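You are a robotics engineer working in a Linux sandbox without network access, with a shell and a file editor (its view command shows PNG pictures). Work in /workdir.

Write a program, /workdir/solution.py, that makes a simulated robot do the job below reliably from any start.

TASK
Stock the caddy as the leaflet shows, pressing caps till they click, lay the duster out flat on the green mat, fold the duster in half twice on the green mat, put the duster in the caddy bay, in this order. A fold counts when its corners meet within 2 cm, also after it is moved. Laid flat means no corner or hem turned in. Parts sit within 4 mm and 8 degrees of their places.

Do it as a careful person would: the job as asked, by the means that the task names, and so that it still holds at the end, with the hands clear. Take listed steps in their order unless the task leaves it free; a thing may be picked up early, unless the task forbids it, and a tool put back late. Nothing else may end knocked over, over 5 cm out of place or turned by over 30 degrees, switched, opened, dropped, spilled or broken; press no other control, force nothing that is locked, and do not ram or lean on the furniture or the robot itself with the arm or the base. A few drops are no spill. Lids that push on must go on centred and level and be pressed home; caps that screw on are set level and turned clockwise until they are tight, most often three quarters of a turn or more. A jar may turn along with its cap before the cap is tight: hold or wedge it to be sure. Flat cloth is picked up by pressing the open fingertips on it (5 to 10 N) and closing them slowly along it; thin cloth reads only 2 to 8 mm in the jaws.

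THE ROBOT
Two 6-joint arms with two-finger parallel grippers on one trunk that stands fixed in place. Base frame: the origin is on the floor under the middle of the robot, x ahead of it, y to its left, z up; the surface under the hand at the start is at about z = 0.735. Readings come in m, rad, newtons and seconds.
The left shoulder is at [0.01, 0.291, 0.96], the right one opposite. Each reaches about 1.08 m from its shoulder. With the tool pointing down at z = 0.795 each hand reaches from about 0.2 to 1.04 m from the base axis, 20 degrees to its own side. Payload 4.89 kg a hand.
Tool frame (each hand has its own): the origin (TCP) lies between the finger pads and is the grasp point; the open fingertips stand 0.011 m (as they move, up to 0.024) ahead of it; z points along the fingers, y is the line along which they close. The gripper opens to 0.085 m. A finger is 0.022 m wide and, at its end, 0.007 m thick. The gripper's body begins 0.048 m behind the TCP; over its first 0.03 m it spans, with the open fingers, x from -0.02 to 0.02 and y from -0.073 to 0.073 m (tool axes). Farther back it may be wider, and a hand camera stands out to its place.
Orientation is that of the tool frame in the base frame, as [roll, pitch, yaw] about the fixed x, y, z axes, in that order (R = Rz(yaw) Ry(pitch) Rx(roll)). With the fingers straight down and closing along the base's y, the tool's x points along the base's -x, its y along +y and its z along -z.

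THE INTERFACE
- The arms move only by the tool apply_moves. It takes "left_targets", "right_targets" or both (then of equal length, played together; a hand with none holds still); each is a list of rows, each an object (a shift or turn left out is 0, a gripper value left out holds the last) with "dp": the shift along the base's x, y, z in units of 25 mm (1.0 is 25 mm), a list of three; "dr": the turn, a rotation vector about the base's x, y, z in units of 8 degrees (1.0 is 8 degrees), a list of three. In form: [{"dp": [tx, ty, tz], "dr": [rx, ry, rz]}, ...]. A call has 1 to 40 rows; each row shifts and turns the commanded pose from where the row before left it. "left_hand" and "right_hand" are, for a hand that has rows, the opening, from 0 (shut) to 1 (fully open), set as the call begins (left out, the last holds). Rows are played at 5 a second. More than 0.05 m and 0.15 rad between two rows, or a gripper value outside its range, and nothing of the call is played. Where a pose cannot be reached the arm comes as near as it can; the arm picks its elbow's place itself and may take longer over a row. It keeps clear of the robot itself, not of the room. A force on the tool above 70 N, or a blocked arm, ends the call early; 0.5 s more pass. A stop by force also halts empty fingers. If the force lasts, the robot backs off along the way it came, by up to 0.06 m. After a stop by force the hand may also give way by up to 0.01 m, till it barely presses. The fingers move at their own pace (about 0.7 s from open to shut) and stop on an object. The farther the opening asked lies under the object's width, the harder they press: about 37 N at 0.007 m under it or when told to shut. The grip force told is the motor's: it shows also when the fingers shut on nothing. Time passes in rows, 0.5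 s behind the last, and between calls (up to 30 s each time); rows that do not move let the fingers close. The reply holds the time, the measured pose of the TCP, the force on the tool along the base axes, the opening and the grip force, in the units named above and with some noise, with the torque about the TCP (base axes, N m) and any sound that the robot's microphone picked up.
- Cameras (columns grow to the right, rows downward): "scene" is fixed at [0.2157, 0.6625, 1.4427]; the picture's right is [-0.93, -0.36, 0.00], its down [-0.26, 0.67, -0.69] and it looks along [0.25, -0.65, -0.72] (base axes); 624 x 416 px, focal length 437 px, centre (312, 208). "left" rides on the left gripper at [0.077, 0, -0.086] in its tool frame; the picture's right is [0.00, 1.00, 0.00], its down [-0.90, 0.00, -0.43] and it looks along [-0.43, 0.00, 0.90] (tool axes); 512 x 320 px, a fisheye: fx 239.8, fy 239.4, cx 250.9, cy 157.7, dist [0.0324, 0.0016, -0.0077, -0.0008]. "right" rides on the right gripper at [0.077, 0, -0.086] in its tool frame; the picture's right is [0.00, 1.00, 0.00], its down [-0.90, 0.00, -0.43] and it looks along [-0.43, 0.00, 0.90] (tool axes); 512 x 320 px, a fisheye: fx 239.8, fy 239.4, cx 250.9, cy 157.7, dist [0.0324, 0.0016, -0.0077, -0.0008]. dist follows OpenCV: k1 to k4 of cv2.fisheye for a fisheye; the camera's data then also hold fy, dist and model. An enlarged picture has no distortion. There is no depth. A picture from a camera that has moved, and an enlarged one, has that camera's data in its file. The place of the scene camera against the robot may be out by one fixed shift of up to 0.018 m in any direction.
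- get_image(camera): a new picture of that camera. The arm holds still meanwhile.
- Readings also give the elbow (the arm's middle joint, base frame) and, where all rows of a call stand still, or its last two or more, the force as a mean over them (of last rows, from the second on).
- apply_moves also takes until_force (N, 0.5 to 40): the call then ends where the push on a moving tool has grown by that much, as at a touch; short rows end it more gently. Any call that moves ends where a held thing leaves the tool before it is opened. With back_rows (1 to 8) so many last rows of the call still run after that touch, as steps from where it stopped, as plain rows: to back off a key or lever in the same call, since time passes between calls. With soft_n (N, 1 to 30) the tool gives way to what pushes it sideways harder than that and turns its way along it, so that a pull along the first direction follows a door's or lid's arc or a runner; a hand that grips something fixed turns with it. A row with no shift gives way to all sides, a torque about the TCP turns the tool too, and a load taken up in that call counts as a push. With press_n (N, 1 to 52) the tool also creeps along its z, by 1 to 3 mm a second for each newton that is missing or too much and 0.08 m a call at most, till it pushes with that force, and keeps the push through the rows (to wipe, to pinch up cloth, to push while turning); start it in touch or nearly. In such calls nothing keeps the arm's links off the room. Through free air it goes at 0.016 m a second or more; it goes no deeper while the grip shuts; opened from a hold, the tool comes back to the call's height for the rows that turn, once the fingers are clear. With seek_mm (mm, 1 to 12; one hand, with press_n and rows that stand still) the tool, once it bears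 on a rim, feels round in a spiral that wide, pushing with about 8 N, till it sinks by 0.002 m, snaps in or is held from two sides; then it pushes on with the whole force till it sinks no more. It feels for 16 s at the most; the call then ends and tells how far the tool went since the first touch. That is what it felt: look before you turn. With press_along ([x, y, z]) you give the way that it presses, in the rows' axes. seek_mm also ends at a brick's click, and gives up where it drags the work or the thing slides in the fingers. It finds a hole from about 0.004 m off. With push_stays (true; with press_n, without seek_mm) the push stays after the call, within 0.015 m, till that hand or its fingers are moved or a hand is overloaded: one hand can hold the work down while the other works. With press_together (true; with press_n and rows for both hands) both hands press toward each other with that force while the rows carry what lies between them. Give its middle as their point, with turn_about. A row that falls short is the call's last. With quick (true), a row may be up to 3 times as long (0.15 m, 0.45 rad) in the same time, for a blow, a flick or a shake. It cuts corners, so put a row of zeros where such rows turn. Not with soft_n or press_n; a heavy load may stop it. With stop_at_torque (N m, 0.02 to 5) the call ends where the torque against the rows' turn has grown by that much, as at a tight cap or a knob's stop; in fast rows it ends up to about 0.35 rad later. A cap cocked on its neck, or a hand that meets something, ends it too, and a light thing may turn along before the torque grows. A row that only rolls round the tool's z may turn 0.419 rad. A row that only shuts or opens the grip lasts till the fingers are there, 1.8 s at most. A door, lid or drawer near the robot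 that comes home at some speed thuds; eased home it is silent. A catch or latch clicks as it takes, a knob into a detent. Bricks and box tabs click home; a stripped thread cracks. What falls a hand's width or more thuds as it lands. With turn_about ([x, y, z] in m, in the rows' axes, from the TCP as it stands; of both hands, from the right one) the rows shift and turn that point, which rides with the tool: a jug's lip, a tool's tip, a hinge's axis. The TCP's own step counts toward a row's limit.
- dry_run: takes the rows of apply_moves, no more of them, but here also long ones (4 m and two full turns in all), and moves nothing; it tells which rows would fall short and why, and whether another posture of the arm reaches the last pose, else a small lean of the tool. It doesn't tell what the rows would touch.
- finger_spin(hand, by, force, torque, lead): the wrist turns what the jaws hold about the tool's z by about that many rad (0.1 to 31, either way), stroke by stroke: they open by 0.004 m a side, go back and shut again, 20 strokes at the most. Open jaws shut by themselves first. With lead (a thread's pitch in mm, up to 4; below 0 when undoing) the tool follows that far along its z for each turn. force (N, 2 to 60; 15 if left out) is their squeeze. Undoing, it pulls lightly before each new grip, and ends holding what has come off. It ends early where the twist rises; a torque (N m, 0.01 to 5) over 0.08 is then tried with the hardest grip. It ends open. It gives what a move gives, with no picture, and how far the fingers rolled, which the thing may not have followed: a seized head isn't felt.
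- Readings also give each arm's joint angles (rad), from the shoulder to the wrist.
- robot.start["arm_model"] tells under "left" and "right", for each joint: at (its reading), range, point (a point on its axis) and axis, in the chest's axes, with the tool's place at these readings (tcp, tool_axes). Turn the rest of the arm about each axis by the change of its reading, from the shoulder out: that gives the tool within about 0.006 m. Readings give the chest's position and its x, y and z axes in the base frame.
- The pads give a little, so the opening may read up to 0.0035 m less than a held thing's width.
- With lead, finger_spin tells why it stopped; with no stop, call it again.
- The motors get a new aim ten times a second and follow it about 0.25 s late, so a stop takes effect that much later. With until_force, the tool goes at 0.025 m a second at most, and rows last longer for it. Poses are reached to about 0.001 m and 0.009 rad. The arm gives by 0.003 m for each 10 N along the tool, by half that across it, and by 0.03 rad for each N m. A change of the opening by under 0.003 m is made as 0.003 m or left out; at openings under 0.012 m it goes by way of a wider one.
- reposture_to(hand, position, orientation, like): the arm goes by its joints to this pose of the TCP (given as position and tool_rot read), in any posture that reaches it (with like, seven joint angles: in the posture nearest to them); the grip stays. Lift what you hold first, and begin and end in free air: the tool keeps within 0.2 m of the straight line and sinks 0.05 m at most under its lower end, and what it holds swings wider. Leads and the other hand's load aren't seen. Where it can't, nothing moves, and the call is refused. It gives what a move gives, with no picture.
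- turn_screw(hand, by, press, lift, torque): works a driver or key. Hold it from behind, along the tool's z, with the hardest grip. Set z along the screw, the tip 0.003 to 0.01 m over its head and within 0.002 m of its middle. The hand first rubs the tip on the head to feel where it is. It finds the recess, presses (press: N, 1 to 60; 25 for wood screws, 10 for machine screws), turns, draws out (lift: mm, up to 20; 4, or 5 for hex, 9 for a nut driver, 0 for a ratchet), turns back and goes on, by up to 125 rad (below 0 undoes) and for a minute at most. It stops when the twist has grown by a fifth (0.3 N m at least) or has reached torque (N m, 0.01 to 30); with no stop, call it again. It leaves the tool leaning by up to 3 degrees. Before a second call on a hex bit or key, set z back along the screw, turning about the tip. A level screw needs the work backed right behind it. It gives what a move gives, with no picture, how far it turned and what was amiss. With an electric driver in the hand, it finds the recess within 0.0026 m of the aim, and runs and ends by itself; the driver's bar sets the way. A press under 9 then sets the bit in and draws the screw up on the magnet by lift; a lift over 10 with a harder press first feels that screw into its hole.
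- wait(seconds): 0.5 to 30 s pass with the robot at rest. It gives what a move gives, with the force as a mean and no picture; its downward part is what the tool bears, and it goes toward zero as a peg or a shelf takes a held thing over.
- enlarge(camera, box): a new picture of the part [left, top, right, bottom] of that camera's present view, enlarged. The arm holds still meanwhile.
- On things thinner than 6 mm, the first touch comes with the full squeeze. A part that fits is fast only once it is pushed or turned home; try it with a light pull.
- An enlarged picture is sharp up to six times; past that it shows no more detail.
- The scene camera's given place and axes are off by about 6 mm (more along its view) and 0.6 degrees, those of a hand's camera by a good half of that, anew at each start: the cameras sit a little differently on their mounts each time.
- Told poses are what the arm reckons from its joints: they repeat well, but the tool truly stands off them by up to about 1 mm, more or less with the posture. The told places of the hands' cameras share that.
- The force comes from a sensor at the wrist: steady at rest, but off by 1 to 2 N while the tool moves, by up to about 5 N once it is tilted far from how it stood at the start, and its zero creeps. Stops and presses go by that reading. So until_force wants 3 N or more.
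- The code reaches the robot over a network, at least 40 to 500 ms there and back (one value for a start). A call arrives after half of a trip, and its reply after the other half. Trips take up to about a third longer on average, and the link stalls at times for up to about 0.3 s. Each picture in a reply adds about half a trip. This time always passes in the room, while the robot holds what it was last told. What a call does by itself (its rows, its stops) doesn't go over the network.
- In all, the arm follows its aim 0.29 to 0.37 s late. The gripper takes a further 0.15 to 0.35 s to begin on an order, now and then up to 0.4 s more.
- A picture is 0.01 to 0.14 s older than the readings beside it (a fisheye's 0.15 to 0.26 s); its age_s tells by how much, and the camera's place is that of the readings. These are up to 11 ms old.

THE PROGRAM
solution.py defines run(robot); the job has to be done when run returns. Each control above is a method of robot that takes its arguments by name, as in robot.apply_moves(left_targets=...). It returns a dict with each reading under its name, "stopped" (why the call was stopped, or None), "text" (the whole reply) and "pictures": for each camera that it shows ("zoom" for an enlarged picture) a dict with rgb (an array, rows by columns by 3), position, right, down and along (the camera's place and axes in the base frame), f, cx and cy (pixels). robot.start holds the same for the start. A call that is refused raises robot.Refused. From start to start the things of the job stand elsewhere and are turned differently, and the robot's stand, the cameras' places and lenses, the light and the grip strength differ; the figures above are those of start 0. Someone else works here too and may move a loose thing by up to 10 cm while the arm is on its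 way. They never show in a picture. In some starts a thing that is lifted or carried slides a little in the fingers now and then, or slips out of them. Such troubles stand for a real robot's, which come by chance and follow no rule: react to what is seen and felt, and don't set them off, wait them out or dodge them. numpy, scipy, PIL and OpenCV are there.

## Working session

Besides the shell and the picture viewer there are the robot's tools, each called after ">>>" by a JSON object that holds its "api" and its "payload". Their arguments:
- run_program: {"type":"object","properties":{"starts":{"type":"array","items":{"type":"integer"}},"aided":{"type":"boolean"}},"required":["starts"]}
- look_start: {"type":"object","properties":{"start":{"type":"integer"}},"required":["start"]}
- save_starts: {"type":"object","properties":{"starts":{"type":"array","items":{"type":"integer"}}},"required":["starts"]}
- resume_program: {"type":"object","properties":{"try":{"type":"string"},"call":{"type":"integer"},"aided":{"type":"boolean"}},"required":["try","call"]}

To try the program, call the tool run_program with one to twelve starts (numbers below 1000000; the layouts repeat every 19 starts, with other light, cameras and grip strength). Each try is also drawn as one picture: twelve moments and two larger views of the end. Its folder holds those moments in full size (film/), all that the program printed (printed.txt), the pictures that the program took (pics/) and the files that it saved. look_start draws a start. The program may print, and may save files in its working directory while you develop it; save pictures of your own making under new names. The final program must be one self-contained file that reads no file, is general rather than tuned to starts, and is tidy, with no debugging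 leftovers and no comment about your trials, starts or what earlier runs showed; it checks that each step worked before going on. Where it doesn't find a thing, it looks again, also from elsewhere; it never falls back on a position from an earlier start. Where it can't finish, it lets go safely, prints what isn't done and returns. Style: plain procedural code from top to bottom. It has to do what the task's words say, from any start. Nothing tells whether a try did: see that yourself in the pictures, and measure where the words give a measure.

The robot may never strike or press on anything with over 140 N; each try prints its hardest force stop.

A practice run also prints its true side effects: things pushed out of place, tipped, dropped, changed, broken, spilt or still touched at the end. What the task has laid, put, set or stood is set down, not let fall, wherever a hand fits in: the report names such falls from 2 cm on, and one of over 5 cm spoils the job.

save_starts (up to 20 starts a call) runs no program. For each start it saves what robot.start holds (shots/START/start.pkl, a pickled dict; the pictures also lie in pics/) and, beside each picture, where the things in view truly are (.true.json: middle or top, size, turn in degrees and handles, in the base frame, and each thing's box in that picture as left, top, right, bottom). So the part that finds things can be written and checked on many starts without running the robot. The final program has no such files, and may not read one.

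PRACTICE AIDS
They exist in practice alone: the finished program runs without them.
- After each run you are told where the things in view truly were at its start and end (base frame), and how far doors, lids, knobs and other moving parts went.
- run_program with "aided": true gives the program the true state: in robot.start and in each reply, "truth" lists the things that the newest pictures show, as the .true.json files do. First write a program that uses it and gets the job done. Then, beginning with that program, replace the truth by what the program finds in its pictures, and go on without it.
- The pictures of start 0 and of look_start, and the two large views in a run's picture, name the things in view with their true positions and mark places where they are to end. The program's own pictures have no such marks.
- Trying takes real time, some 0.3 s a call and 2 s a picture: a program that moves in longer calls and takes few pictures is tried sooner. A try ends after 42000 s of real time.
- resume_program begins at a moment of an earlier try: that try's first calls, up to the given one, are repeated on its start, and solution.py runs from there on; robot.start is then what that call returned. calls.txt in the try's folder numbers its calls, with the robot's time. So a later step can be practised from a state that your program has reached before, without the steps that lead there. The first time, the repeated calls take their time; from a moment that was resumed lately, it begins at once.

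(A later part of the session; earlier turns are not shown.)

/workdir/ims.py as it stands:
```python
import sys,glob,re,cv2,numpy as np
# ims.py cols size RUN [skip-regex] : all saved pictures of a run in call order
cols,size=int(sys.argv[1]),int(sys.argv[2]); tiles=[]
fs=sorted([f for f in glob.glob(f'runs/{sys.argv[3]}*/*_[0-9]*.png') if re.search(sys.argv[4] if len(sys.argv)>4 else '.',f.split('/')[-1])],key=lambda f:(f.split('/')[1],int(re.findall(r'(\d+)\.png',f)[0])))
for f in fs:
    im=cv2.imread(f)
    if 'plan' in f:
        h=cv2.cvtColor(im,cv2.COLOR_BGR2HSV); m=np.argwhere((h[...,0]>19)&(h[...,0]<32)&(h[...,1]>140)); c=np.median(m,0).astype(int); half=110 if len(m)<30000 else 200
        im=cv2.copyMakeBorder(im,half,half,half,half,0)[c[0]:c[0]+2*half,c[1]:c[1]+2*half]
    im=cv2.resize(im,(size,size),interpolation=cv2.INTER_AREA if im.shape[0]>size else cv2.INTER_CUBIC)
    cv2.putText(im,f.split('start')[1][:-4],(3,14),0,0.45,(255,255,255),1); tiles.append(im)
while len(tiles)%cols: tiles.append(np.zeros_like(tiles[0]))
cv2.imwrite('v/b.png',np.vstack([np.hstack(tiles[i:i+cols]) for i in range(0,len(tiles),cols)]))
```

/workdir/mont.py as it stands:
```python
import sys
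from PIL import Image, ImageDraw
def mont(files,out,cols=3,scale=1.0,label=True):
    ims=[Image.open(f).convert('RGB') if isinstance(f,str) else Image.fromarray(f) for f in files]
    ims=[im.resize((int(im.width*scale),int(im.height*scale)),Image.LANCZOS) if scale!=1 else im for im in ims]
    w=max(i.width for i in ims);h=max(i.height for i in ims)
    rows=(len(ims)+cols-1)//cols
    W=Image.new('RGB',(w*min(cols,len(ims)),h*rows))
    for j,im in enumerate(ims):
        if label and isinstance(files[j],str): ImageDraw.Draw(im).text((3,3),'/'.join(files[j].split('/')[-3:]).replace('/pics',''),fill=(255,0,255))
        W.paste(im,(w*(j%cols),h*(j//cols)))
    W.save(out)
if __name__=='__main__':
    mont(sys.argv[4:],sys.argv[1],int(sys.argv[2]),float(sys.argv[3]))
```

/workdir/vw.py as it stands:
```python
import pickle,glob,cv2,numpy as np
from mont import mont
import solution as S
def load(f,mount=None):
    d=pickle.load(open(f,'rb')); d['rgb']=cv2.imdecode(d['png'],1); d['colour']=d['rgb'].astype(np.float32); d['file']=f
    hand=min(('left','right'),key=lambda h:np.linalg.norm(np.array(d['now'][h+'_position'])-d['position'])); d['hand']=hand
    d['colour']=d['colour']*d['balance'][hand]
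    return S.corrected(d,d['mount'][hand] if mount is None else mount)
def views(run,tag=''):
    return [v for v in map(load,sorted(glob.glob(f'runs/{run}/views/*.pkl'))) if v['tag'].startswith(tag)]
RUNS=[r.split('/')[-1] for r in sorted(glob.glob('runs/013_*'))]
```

```bash
cd /workdir && python3 ims.py 5 280 067 'own|end'; ls runs/067_start0 | head -50
```

```text
calls.txt
end_123.png
film
film.png
log.txt
own_078.png
own_081.png
own_083.png
own_085.png
own_087.png
own_089.png
own_091.png
own_093.png
own_098.png
own_102.png
own_106.png
own_110.png
own_114.png
pics
plan_015.png
plan_052.png
printed.txt
solution.py
views
```

View /workdir/v/b.png

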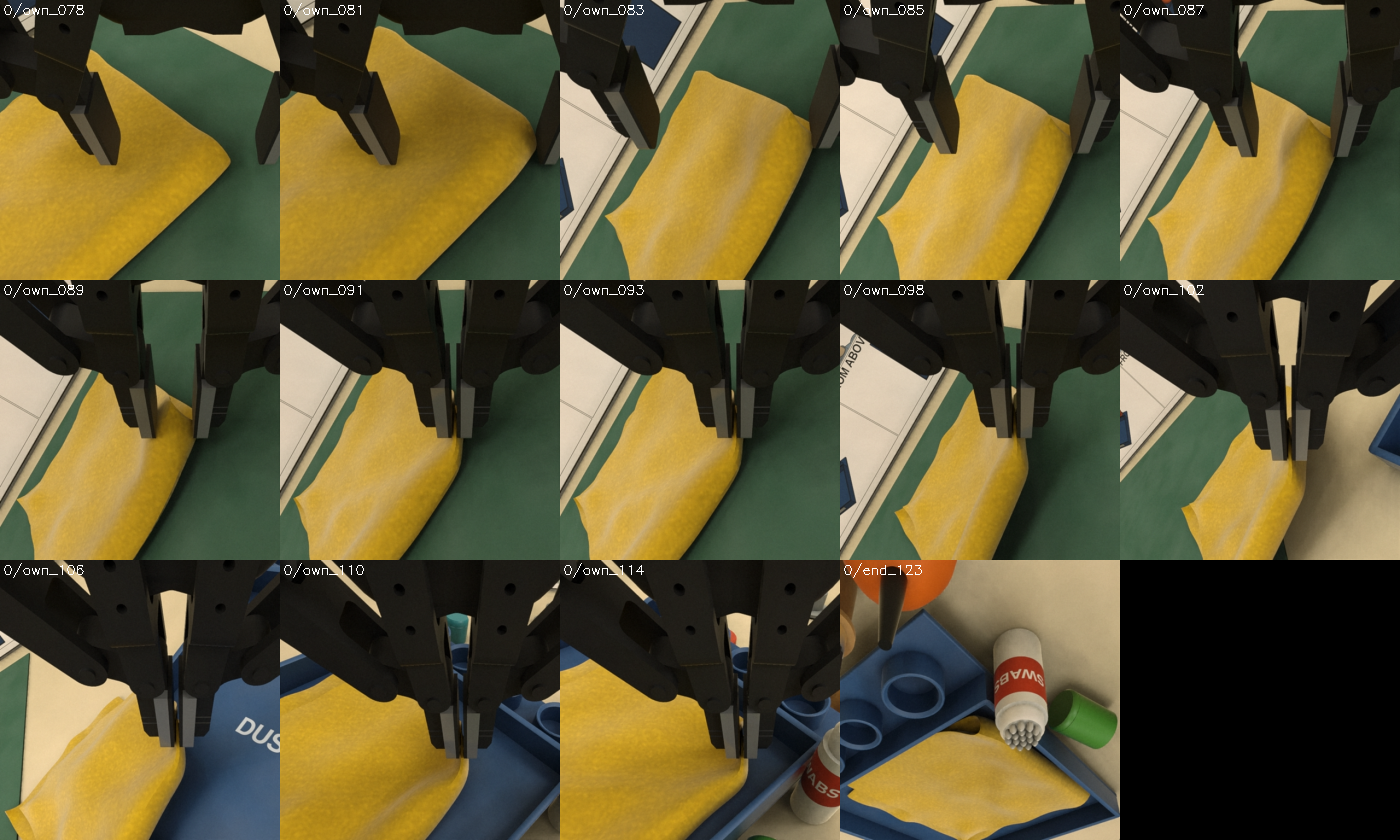

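```bash
cd /workdir && cat src/p1_base.py; cat src/p5_run.py; cat src/dev_head.py; cat src/m_job.py; cat src/m_two.py
```

```text
"""Stock the cleaning caddy, spread the duster, fold it twice and put it in the caddy bay.

A hand's pose is six numbers: the TCP (x, y, z), the yaw of the tool, and its lean, a level
vector that points where the fingers point and is as long as their angle from straight down.
"""
import cv2
import numpy as np
from scipy import ndimage
from scipy.optimize import least_squares
from scipy.spatial import ConvexHull
from scipy.spatial.transform import Rotation

TABLE = 0.735
OPEN = 0.085
CLEAR = 0.93
UP = np.array([0.0, 0.0, 1.0])
SIDE = {"left": 1, "right": -1}
OTHER = {"left": "right", "right": "left"}
DOWN = np.diag([-1.0, 1.0, -1.0])
LENS = np.array([0.077, 0.0, -0.086])
LENS_AXES = np.array([[0.0, -0.903, -0.43], [1.0, 0.0, 0.0], [0.0, -0.43, 0.903]])

# Hue from and to, in degrees, and the least and most saturation.
PAINTS = {"red": (345, 17, 0.45, 2), "orange": (17, 30, 0.62, 2), "brown": (25, 41, 0.42, 0.75),
          "yellow": (38, 64, 0.46, 2), "green": (78, 122, 0.40, 2), "mat": (112, 160, 0.17, 0.45),
          "teal": (160, 198, 0.25, 2), "blue": (198, 240, 0.20, 2)}

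bot = {}


# ---------------------------------------------------------------- geometry

def heading(angle):
    return np.array([np.cos(angle), np.sin(angle), 0.0])


def bearing(vector):
    return np.arctan2(vector[1], vector[0])


def spin(angle):
    return Rotation.from_rotvec([0.0, 0.0, angle]).as_matrix()


def wrap(angle, period=2 * np.pi):
    return (angle + period / 2) % period - period / 2


def length(vector):
    return np.linalg.norm(vector, axis=-1)


def unit(vector):
    return vector / (length(vector)[..., None] + 1e-12)


def at_height(point, z):
    return np.array([point[0], point[1], z])


def pose(point, yaw=0.0, lean=0.0, toward=None):
    """The fingers lean toward the bearing given, or else away from the hand's camera."""
    way = heading(yaw if toward is None else toward)
    return np.array([*point, yaw, lean * way[0], lean * way[1]])


def shifted(start, shift):
    return start + np.array([*shift, 0.0, 0.0, 0.0])


def raised(where, z):
    return np.array([where[0], where[1], z, *where[3:]])


def tool_axes(where):
    return Rotation.from_rotvec([where[5], -where[4], 0.0]).as_matrix() @ spin(where[3]) @ DOWN


def pose_from(point, axes, near):
    """The pose with these tool axes, its yaw counted so as to lie near the one given."""
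    lean = unit(axes[:2, 2]) * np.arccos(np.clip(-axes[2, 2], -1, 1))
    twist = Rotation.from_rotvec([lean[1], -lean[0], 0.0]).as_matrix().T @ axes @ DOWN
    return np.array([*point, near + wrap(bearing(twist[:, 0]) - near), *lean])


def carried(where, point, goal, turn):
    """The pose at which a point that rides with the tool is at the goal, after a turn by that rotation vector."""
    turning = Rotation.from_rotvec(turn).as_matrix()
    return pose_from(goal + turning @ (where[:3] - point), turning @ tool_axes(where), where[3] + turn[2])


def fingertips(where):
    return where[:3] + 0.024 * tool_axes(where)[:, 2]


def on_tips(point, yaw, lean):
    """The pose at which the shut fingertips are at the point."""
    where = np.array([0.0, 0.0, 0.0, yaw, lean[0], lean[1]])
    return shifted(where, point - fingertips(where))


# ---------------------------------------------------------------- readings and moves

def here(hand):
    now = bot["now"]
    axes = Rotation.from_euler("xyz", now[hand + "_tool_rot"]).as_matrix()
    joints = now[hand + "_joint angles"]
    return pose_from(now[hand + "_position"], axes, SIDE[hand] * (joints[6] - joints[0]))


def gap(hand):
    return bot["now"][hand + "_gripper_width"]


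def force(hand):
    return np.array(bot["now"][hand + "_force"])


def easy_yaw(hand, point):
    """The yaw at which the wrist stands in the middle of its range."""
    reach = point[:2] - shoulder(hand)[:2]
    return bearing(reach) + SIDE[hand] * np.arcsin(min(1.0, 0.13 / length(reach)))


def wrist_spared(hand, where, turn):
    """The grip, or the same one with the hand half a turn round if its wrist would come to its end during the turn."""
    off = where[3] + turn / 2 - easy_yaw(hand, where)
    if abs(off) + abs(turn) / 2 < 2.5 or abs(off) < np.pi / 2:
        return where
    return np.array([*where[:3], where[3] - np.pi * np.sign(off), *where[4:]])


def rows_through(start, path):
    rows = []
    for before, after in zip([start, *path], path):
        turn = Rotation.from_matrix(tool_axes(after) @ tool_axes(before).T).as_rotvec()
        rows.append({"dp": ((after[:3] - before[:3]) / 0.025).tolist(),
                     "dr": (turn / np.radians(8)).tolist()})
    return rows


def play(paths, jaws=None, **options):
    """Run the hands through lists of poses; returns why they were stopped, or None."""
    rows = {hand: rows_through(here(hand), path) for hand, path in paths.items()}
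    for hand, opening in (jaws or {}).items():
        options[hand + "_hand"] = float(np.clip(opening / OPEN, 0, 1))
    count = len(next(iter(rows.values())))
    calls = -(-count // 40)
    for k in range(calls):
        part = slice(k * count // calls, (k + 1) * count // calls)
        targets = {hand + "_targets": rows[hand][part] for hand in rows}
        bot["now"] = bot["robot"].apply_moves(**targets, **options)
        bot["clicks"] += sum(line.startswith("heard") and ("snap" in line or "click" in line)
                             for line in bot["now"]["text"].splitlines())
        stopped = bot["now"]["stopped"]
        if stopped and ("passed its limit" in stopped or "blocked" in stopped):
            raise RuntimeError("an arm ran into something")
        if stopped:
            return stopped
    return None


def line(starts, goals, step=0.045, turn=0.13, ease=0.0):
    """Straight paths of equal length; ease, up to 1, softens their start and end."""
    need = max(max(length(goals[h][:3] - starts[h][:3]) / step,
                   (abs(goals[h][3] - starts[h][3]) + length(goals[h][4:] - starts[h][4:])) / turn)
               for h in goals)
    count = max(1, int(np.ceil(need * (1 + ease))))
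    share = np.arange(1, count + 1) / count
    share = share - ease * np.sin(2 * np.pi * share) / (2 * np.pi)
    return {h: [starts[h] + s * (goals[h] - starts[h]) for s in share] for h in goals}


def route(stops, **pace):
    """One path through several sets of goals."""
    starts = {hand: here(hand) for hand in stops[0]}
    paths = {hand: [] for hand in starts}
    for goals in stops:
        for hand, part in line(starts, goals, **pace).items():
            paths[hand] += part
        starts = goals
    return paths


def move(*stops, jaws=None, **pace):
    """Go through the goals; False if something left the fingers on the way."""
    if play(route(stops, **pace), jaws):
        return False
    for _ in range(2):
        if max(length(here(hand)[:3] - goal[:3]) for hand, goal in stops[-1].items()) < 0.015:
            return True
        play(route(stops[-1:], step=0.02))
    raise RuntimeError("a hand can't get to where it is needed")


def short_hands(*stops):
    paths = route(stops, step=0.25, turn=0.6)
    targets = {hand + "_targets": rows_through(here(hand), paths[hand]) for hand in paths}
    text = bot["robot"].dry_run(**targets)["text"]
    if "every row is in reach" in text:
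        return []
    return [hand for hand in paths if hand + " hand would" in text] or list(paths)


def reachable(*stops):
    return not short_hands(*stops)


def shoulder(hand):
    return np.array([0.06, 0.42 * SIDE[hand], 0.96])


def eased(hand, where, level_pads):
    """The pose leaning a little more, so that a far wrist comes nearer and one at the body moves off."""
    wrist = where[:3] - 0.26 * tool_axes(where)[:, 2]
    change = np.zeros(3)
    if length(wrist - shoulder(hand)) > 0.80:
        change = unit(at_height(wrist - shoulder(hand), 0.0))
    elif wrist[0] < 0.36:
        change = heading(np.pi)
    if level_pads:
        change = heading(where[3]) * np.sign(change @ heading(where[3]))
    return on_tips(fingertips(where), where[3], where[4:] + 0.1 * change[:2])


def within_reach(*stops, level_pads=False):
    """The goals, with the hands leaning as they must to get there; None if no lean will do."""
    for _ in range(5 if level_pads else 9):
        short = short_hands(*stops)
        if not short:
            return stops
        stops = [{hand: eased(hand, where, level_pads) if hand in short else where for hand, where in goals.items()}
                 for goals in stops]
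    return None


def stay(hands, rows=2, jaws=None, **options):
    return play({hand: [here(hand)] * rows for hand in hands}, jaws, **options)


def set_jaws(jaws):
    stay(list(jaws), 2, jaws)


def feel(goals, newtons, step=0.005):
    """Creep toward the goals; True if something was met on the way."""
    return play(route([goals], step=step), until_force=newtons) is not None


def parked(hand):
    return pose([0.46, 0.50 * SIDE[hand] + 0.08, 1.10])


def park(*hands):
    """Rise clear of everything on the table, then go aside."""
    hands = [hand for hand in hands if length(here(hand) - parked(hand)) > 0.03]
    if hands:
        move({hand: raised(here(hand), max(0.95, here(hand)[2])) for hand in hands}, {hand: parked(hand) for hand in hands})


# ---------------------------------------------------------------- cameras

def corrected(view, mount):
    """The view with its camera shifted and turned by mount, in the tool's axes."""
    told = np.array([view["right"], view["down"], view["along"]]).T
    return dict(view, origin=view["position"] + view["tool"] @ mount[:3],
                axes=Rotation.from_rotvec(view["tool"] @ mount[3:]).as_matrix() @ told)


def project(view, points):
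    x, y, z = np.moveaxis((points - view["origin"]) @ view["axes"], -1, 0)
    if view.get("model") != "fisheye":
        z = np.maximum(z, 1e-4)
        return np.stack([view["cx"] + view["f"] * x / z, view["cy"] + view["f"] * y / z], -1)
    off = np.hypot(x, y) + 1e-12
    angle = np.arctan2(off, z)
    scale = angle * np.polyval([*view["dist"][::-1], 1.0], angle ** 2) / off
    return np.stack([view["cx"] + view["f"] * x * scale, view["cy"] + view["fy"] * y * scale], -1)


def look(hand, point, size):
    """An enlarged picture of a field of that size round the point."""
    where = here(hand)
    axes = tool_axes(where)
    lens = dict(bot["lens"][hand], origin=where[:3] + axes @ LENS, axes=axes @ LENS_AXES)
    half = min(158.0, lens["f"] * np.arctan(size / 2 / length(point - lens["origin"])))
    u, v = np.clip(project(lens, point), half, np.array([512, 320]) - half)
    box = [float(edge) for edge in (u - half, v - half, u + half, v + half)]
    picture = bot["robot"].enlarge(camera=hand, box=box)["pictures"]["zoom"]
    view = dict(picture, tool=axes, size=size, colour=picture["rgb"].astype(np.float32) * bot["balance"][hand])
    log_view(view)
    return corrected(view, bot["mount"][hand])


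def viewpoint(point, distance, yaw=0.0, slant=0.0, toward=None):
    """The pose from which the camera sees the point clear of the fingers, at that slant from above."""
    where = pose([0.0, 0.0, 0.0], yaw, slant, toward)
    where[4:] -= 0.15 * heading(yaw)[:2]
    where[:3] = point - tool_axes(where) @ (LENS + distance * np.array([-np.sin(0.15), 0.0, np.cos(0.15)]))
    return where


def go_and_face(hand, point, distance, yaw=0.0, slant=0.0, toward=None):
    """Rise, and go to that viewpoint or one like it that is in reach."""
    risen = raised(here(hand), max(CLEAR, here(hand)[2]))
    goals = [viewpoint(point, distance, yaw + turn, slant * share, toward)
             for share in (1.0, 0.6) for turn in (0.0, 0.7, -0.7, 1.4, -1.4)]
    goals += [viewpoint(point, distance, yaw, slant + more) for more in (0.15, 0.3, 0.6)]
    goal = next((goal for goal in goals if reachable({hand: risen}, {hand: goal})), None)
    if goal is not None:
        move({hand: risen}, {hand: goal})
        stay([hand], 1)


def look_from(hand, point, distance, yaw=0.0, slant=0.0, toward=None, field=0.74):
    """A picture from that viewpoint; field is its size as a share of the distance."""
    go_and_face(hand, point, distance, yaw, slant, toward)
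    return look(hand, point, field * distance)


def sample(image, pixels):
    pixels = pixels.astype(np.float32)
    return cv2.remap(image, pixels[..., 0], pixels[..., 1], cv2.INTER_LINEAR)


def plan_view(view, centre, half, z, cell=0.001):
    """The picture laid out on a level plane: its colours, and the place of each cell."""
    steps = np.arange(half, -half, -cell)
    x, y = np.meshgrid(centre[0] + steps, centre[1] + steps, indexing="ij")
    places = np.stack([x, y, np.full_like(x, z)], -1)
    return sample(view["colour"], project(view, places)), places


def tint(colour):
    """Hue in degrees, saturation from 0 to 1, and brightness."""
    soft = cv2.GaussianBlur(colour, (3, 3), 0)
    return np.moveaxis(cv2.cvtColor(soft, cv2.COLOR_RGB2HSV), -1, 0)


def paint(colour, name):
    hue, saturation, brightness = tint(colour)
    if name == "black":
        return brightness < 0.3 * np.percentile(brightness, 90)
    hue_from, hue_to, least, most = PAINTS[name]
    return ((hue - hue_from) % 360 < (hue_to - hue_from) % 360) & (least < saturation) & (saturation < most) & (brightness > 20)


def largest(mask):
    labels, count = ndimage.label(mask)
    if count == 0:
        return mask
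    return labels == 1 + np.argmax(np.bincount(labels.ravel())[1:])


def on_level(view, pixel, z):
    """Where the line of sight through a pixel meets that height."""
    ray = view["axes"] @ [pixel[0] - view["cx"], pixel[1] - view["cy"], view["f"]]
    return view["origin"] + ray * (z - view["origin"][2]) / min(ray[2], -1e-6)
# ---------------------------------------------------------------- the job

def give_up():
    """Set down whatever the hands hold and take them away."""
    try:
        if holds_part():
            over = pose(mat_point(-0.05, -0.02, CLEAR))
            move({"right": raised(here("right"), CLEAR)}, {"right": over})
            feel({"right": raised(over, TABLE + 0.02)}, 4)
            release(gap("right"))
        elif len(bot["stocked"]) == len(PARTS):
            set_down()
        park("left", "right")
    except (RuntimeError, bot["robot"].Refused) as trouble:
        print("the hands are not clear:", trouble)


def do_job(to_do):
    park("left", "right")
    calibrate("left")
    locate_mat()
    park("left")
    calibrate("right")
    stock_caddy()
    to_do[:1], home = [], bot["caddy"]
    to_do.append("put the caddy back")
    clear_mat()
    pack_duster()
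    to_do.pop(0)
    put_caddy_back(home)
    to_do.pop(0)
    park("left", "right")


def run(robot):
    bot.update(robot=robot, now=robot.start, lens=robot.start["pictures"], survey=[], lays=[], stocked=[], clicks=0,
               mount={hand: np.zeros(6) for hand in SIDE}, balance={hand: np.ones(3, np.float32) for hand in SIDE})
    to_do = ["stock the caddy", "lay the duster flat, fold it twice and put it in the bay"]
    try:
        do_job(to_do)
    except (RuntimeError, robot.Refused) as trouble:
        print("not done:", "; ".join(to_do), "-", trouble)
        give_up()
import os, time, pickle, traceback
_log = open("log.txt", "a"); _t0 = time.time(); _n = [0]
def log(*a): print(f"[{bot['now']['t']:.0f} w{time.time()-_t0:.0f} c{_n[0]}]", *a, file=_log, flush=True)
def log_picture(name, colour): cv2.imwrite(f"{name}_{_n[0]:03d}.png", np.clip(colour, 0, 255).astype(np.uint8)[..., ::-1])
TAG = [""]
def log_view(view):
    d = {k: v for k, v in view.items() if k not in ("rgb", "colour")}
    d["png"] = cv2.imencode(".png", view["rgb"])[1]; d["tag"] = TAG[0]; d["truth"] = dict(TRUTH); d["now"] = {k: v for k, v in bot["now"].items() if k.startswith(("left_", "right_"))}
    d["mount"] = dict(bot["mount"]); d["balance"] = dict(bot["balance"])
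    os.makedirs("views", exist_ok=True); pickle.dump(d, open(f"views/{_n[0]:03d}.pkl", "wb"))
TRUTH = {}
def log_truth(tag, hand):
    if not TRUTH: return
    if hand: bot["robot"].get_image(camera="scene")
    d = TRUTH.get("duster")
    if d:
        k = np.array(d["own_corners"])
        log(" T", tag, d["lies_open"], d["top_z"], np.round((k - (here(hand)[:3] if hand else 0)) * 1000).astype(int).tolist())
TN = {'bottle':'cleaner bottle','tube':'swab tube','brush':'dusting brush','blower':'air blower'}
def log_error(name, item):
    t = TRUTH.get(TN.get(name, name))
    if t: log(" T err", ((middle_of(item) - t["centre"]) * 1000).round(1), t["tilt"])
def log_caddy(name):
    t = TRUTH.get("caddy bay")
    if t: log(" T caddy", ((bot["caddy"]["place"] - t["top"]) * 1000).round(1)[:2], np.degrees(wrap(bearing(bot["caddy"]["axes"][:, 0]) - np.radians(t["yaw"] + 90))).round(1))
def log_held(name, held):
    t = TRUTH.get(TN.get(name, name))
    if t: log(" T held", ((np.array(t["centre"]) - middle_of(held)) @ tool_axes(here("right")) * 1000).round(1), t["tilt"])
def log_placed(name):
    if not TRUTH: return
    bot["robot"].get_image(camera="right"); t = TRUTH.get(TN.get(name, name))
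    log(" T placed", name, ((np.array(t["centre"]) - socket_point(name)) @ bot["caddy"]["axes"] * 1000).round(1), t["tilt"])
def startno(): return int(os.getcwd().split("start")[-1].split("_")[0])
class Spy:
    def __init__(s, r):
        s.r = r; s.start = r.start; s.Refused = r.Refused; s.seen(r.start)
    def seen(s, got):
        for t in got.get("truth") or []: TRUTH[t["name"]] = t
    def __getattr__(s, name):
        def call(**k):
            got = getattr(s.r, name)(**k); _n[0] += 1; s.seen(got)
            if got.get("stopped") and "as was asked" not in got["stopped"]: log("STOP", got["stopped"][:260])
            if name == "dry_run":
                if "every row" not in got["text"]: log("DRY", got["text"][:140])
            elif name not in ("enlarge", "get_image"):
                for l in got["text"].split("\n"):
                    if not l.startswith(("t:", "left_", "right_", "chest", "stopped", "left joints allow", "right joints allow", "stops so far")): log("TXT", l[:220])
            return got
        return call
def dev_begin(robot):
    robot = Spy(robot)
    lens = {h: robot.start["pictures"].get(h) or robot.get_image(camera=h)["pictures"][h] for h in SIDE}
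    bot.update(robot=robot, now=robot.start if "left_position" in robot.start else robot.r.wait(seconds=0.5), lens=lens,
               survey=[], lays=[], clicks=0, stocked=[], mount={h: np.zeros(6) for h in SIDE}, balance={h: np.ones(3, np.float32) for h in SIDE})
    return robot
def log_stop(attempt):
    if attempt >= bot.get("most", 99): raise RuntimeError("enough")
PEEK = [False]
def log_peek(hand, size=0.12):
    if PEEK[0]: log_picture("peek", np.rot90(look(hand, fingertips(here(hand)), size)["rgb"], 2))
def log_caddy_state():
    if not TRUTH: return
    bot["robot"].get_image(camera="right"); t = TRUTH["cleaning caddy"]
    log(" T caddy", t["centre"], t["yaw"], t.get("tilt"), gap("right"), force("right"), bot["now"]["right_wrist_torque"])
STEPS = [0]
def log_stage(stage, tries):
    STEPS[0] += 1; log("STAGE", stage, tries)
    if STEPS[0] > bot.get("most", 99) or stage == 0 and time.time() - _t0 > 60 * bot.get("minutes", 999): raise KeyError("enough")
LEV = {}
def log_lever(hands, zero):
    out = []
    for h in hands:
        w = np.array([*bot["now"][h + "_force"], *bot["now"][h + "_wrist_torque"]])
        if zero: LEV[h] = w
        else:
            w = w - LEV[h]; ax = tool_axes(here(h)); out.append((h[0], round(w[2], 1), round(1000 * (w[3:] @ ax[:, 0]) / max(w[2], 1)), round(1000 * (here(h)[2] - 0.7594), 1), round(length(here(h)[4:]), 1)))
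    if out: log("lever", out)
def log_sides(rim, stage):
    if stage and "open" in bot and folded(rim, min(stage, 2)):
        corner_height(rim)
        if stage < 3:
            park("right"); mid = rim.mean(0)
            for c in frame_of(rim):
                if (c - mid) @ bot["open"][:2] > 0.04:
                    v = look_from("left", at_height(c + 0.1 * (mid - c), 0.745), 0.42, -1.57, 0.9, field=0.28); log_picture("side", v["rgb"])
X = {"take": (0.044, 0.014), "put": (0.034, 0.036), "in": 0.0}
def run(robot):
    robot = dev_begin(robot); bot["minutes"] = 80; home = None
    try:
        park("left", "right"); calibrate("left"); locate_mat(); park("left"); calibrate("right")
        stock_caddy(); home = bot["caddy"]; clear_mat()
        pack_duster(); log("DONE"); spread_log()
    except KeyError as e:
        log("ENOUGH", repr(e))
    except Exception:
        log("FAILED", traceback.format_exc()[-600:])
    if home: park("left"); put_caddy_back(home); log("HOME", (bot["caddy"]["place"] - home["place"]).round(3)); spread_log(); park("left", "right")
def run(robot):
    try:
        if robot.start.get("t", 1) > 0:
            robot = setup(robot); PEEK[0] = False; set_down()
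            rim = view_duster(mat_point(0.0, -0.03), 0.55); spread_log("before"); folded(rim, 1)
            fold_again(rim, 0); set_down()
            rim = view_duster(mat_point(0.04, -0.03, MAT_TOP + 0.008), 0.55); spread_log("after"); folded(rim, 2)
            return
            drag_into_bay(rim, 0); set_down()
            rim = view_duster(at_height(bot["caddy"]["place"], MAT_TOP + 0.012), 0.42); spread_log("bay"); folded(rim, 2)
        else:
            robot = dev_begin(robot); bot["minutes"] = 62
            park("left", "right"); calibrate("left"); locate_mat(); park("left"); calibrate("right"); clear_mat()
            pack_duster(); log("DONE"); spread_log()
    except KeyError as e:
        log("ENOUGH", repr(e))
    except Exception:
        log("FAILED", traceback.format_exc()[-600:])
```

```bash
cd /workdir && cat src/m_scoop049.py | head -60; cat cz.py pp.py sv.py; python3 -c "import mujoco" ; nproc; free -g | head -2; python3 -c "import numba"; which gcc g++ cc clang
```

```text
def lower_tip(point, inward, lean, opening, yaw):
    where = np.array([0.0, 0.0, 0.0, yaw, *(lean * inward[:2])])
    across = np.sin(lean) * UP + np.cos(lean) * inward
    return shifted(where, point + opening / 2 * across - (0.024 - 0.013 * (opening / OPEN) ** 2.7) * tool_axes(where)[:, 2])
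def pk(hand, size=0.12): log_picture("peek", np.rot90(look(hand, fingertips(here(hand)), size)["rgb"], 2))
def T(tag):
    bot["robot"].get_image(camera="scene"); log(" T", tag, np.round(np.array(TRUTH["duster"]["own_corners"]) * 1000).astype(int).tolist(), [np.round(fingertips(here(h)) * 1000).astype(int).tolist() for h in SIDE])
def scoop(edges, wide=0.055, first=0.08, last=0.7):
    def at(reach, height, lean, opening=wide):
        return {h: lower_tip(edge + reach * inward + (floors[h] + height) * UP, inward, lean, opening, grip_across(edge, inward, 0.0)[3]) for h, (edge, inward) in edges.items()}
    floors = dict.fromkeys(edges, 0.0)
    move(at(-0.015, 0.13, first), at(-0.015, 0.012, first), jaws=dict.fromkeys(edges, wide))
    for h in edges:
        feel({h: at(-0.015, -0.006, first)[h]}, 3)
        floors[h] = here(h)[2] - at(0, 0, first)[h][2]
        log("floor", round(floors[h], 4), force(h), bot["now"][h + "_wrist_torque"])
    h = next(iter(edges))
    play(route([at(0.005, 0.0, first)], step=0.004), press_n=3)
    play(route([at(0.011, 0.006, first), at(0.016, 0.011, 0.35), at(0.017, 0.012, last)], step=0.003, turn=0.09)); pk(h); T("flicked")
    for opening in np.linspace(wide, 0.0, 5)[1:]:
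        play(route([at(0.017, 0.012, last, opening)]), dict.fromkeys(edges, opening))
    stay(list(edges), 2); move(at(0.01, 0.012, last, 0.0)); pk(h); T("shut"); log("gap", [gap(h) for h in edges])
def run(robot):
    robot = setup(robot)
    try:
        rim = close_view(mat_point(0, 0)); ahead = heading(bot["mat"]["yaw"])
        near, far, along = midline(rim, ahead); hem, fold, inward = midline(rim, np.cross(ahead, UP))
        half = length(far - near) / 2 - 0.02; move({"left": parked("left")})
        edges = {"left": (hem - half * along, inward), "right": (fold - half * along, -inward)}
        for h in ("right", "left"): scoop({h: edges[h]})
        g = {h: here(h) for h in SIDE}
        def over(s, height, roll):
            return {h: on_tips(e + 2 * half * s * along + 0.009 * i + height * UP, g[h][3] + SIDE[h] * roll, g[h][4:] * (1 + 3 * max(0, height - 0.02))) for h, (e, i) in edges.items()}
        stops = [over(0.05, 0.04, 0.4), over(0.25, 0.085, 1.2), over(0.5, 0.115, 1.7), over(0.8, 0.07, 2.3), over(1.0, 0.03, 2.6), over(1.0, 0.02, 2.6)]
        log("reach", reachable(*stops))
        move(*stops[:3], step=0.015); pk("left", 0.3); T("top")
        move(*stops[3:], step=0.015); pk("left", 0.15); T("placed")
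        set_jaws({h: 0.014 for h in SIDE})
        move({h: shifted(here(h), -0.03 * edges[h][1] + 0.012 * UP) for h in SIDE}, step=0.008); pk("left"); T("off")
        rim = close_view(mat_point(0.05, -0.03)); spread_log("two")
        frame = frame_of(rim); N = at_height(frame[np.argmin(frame.sum(1))], MAT_TOP); inw = unit(at_height(frame.mean(0), MAT_TOP) - N)
        N = N + inw * ((rim - N[:2]) @ inw[:2]).min()
        move({"left": parked("left")})
        scoop({"right": (N, inw)}, 0.07, 0.12); g = here("right")
        bay = np.array(TRUTH["caddy bay"]["top"])
        def at(p): return {"right": on_tips(p, g[3], g[4:])}
        move(at(N + 0.05 * UP), at(bay + 0.04 * inw + 0.05 * UP), at(bay - 0.06 * inw + 0.045 * UP), at(bay - 0.09 * inw + 0.03 * UP), step=0.012); pk("right", 0.25); T("in")
        set_jaws({"right": 0.014}); move({"right": shifted(here("right"), -0.05 * tool_axes(here("right"))[:, 2])}, step=0.01)
        close_view(bay); spread_log("bay")
    except Exception:
        log(traceback.format_exc()[-600:])
# cz.py cols size half_m RUN:n:corner ... : crop round a true corner
import sys,numpy as np,cv2
from vw import load,S
from mont import mont
cols,size,half=int(sys.argv[1]),int(sys.argv[2]),float(sys.argv[3]); ims=[]
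for a in sys.argv[4:]:
    run,n,k=a.split(':'); v=load(f'runs/{run}/views/{int(n):03d}.pkl'); K=np.array(v['truth']['duster']['own_corners']); c=np.array(v['truth']['duster']['centre'])
    p=K[int(k)]+0.02*S.unit(c-K[int(k)]); u=S.project(v,p); h=v['f']*half/S.length(p-v['origin'])
    s=size/2/h; im=cv2.warpAffine(v['rgb'],np.array([[-s,0,size/2+s*u[0]],[0,-s,size/2+s*u[1]]]),(size,size),flags=cv2.INTER_CUBIC)
    for i,q in enumerate(S.project(v,K)): cv2.circle(im,tuple(int(x) for x in size/2-s*(q-u)),3,[(255,0,0),(0,0,255),(255,0,255),(0,0,0)][i],1)
    cv2.putText(im,a.split('start')[-1],(4,14),0,0.45,(255,255,255),1); ims.append(im)
mont(ims,'v/b.png',cols)
# pp.py cols size half RUN:n,n ... : plan views with the true corners marked
import sys,numpy as np,cv2
from vw import load,S
from mont import mont
cols,size,half=int(sys.argv[1]),int(sys.argv[2]),float(sys.argv[3]); ims=[]
for a in sys.argv[4:]:
    run,ns=a.split(':')
    for n in ns.split(','):
        v=load(f'runs/{run}/views/{int(n):03d}.pkl'); t=v['truth']['duster']; c=np.array([*t['centre'][:2],0.745])
        im,_=S.plan_view(v,c,half,0.745,2*half/size); im=np.clip(im,0,255).astype(np.uint8)[:size,:size].copy()
        for i,k in enumerate(t['own_corners']):
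            p=S.on_level(v,S.project(v,np.array(k)),0.745); cv2.circle(im,tuple(int(x) for x in ((c-p)[1::-1]+half)*size/2/half),2,[(255,0,0),(0,0,255),(255,0,255),(0,0,0)][i],-1)
        cv2.putText(im,run.split('start')[-1]+':'+n,(4,14),0,0.45,(255,255,255),1); ims.append(im)
mont(ims,'v/b.png',cols)
import sys,pickle,cv2,numpy as np
from mont import mont
# sv.py cols size RUN:n,n,n RUN:n ...
cols,size=int(sys.argv[1]),int(sys.argv[2]); ims=[]
for a in sys.argv[3:]:
    run,ns=a.split(':')
    for n in ns.split(','):
        d=pickle.load(open(f'runs/{run}/views/{int(n):03d}.pkl','rb')); im=cv2.resize(cv2.imdecode(d['png'],1),(size,size),interpolation=cv2.INTER_AREA)
        cv2.putText(im,run.split('start')[-1]+':'+n,(4,14),0,0.45,(255,0,255),1); ims.append(im)
mont(ims,'v/b.png',cols)
2
               total        used        free      shared  buff/cache   available
Mem:               3           0           3           0           0           3Traceback (most recent call last):
  File "<string>", line 1, in <module>
    import numba
ModuleNotFoundError: No module named 'numba'
which: no gcc in (/usr/local/sbin:/usr/local/bin:/usr/sbin:/usr/bin:/sbin:/bin)
which: no g++ in (/usr/local/sbin:/usr/local/bin:/usr/sbin:/usr/bin:/sbin:/bin)
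which: no cc in (/usr/local/sbin:/usr/local/bin:/usr/sbin:/usr/bin:/sbin:/bin)
which: no clang in (/usr/local/sbin:/usr/local/bin:/usr/sbin:/usr/bin:/sbin:/bin)
```

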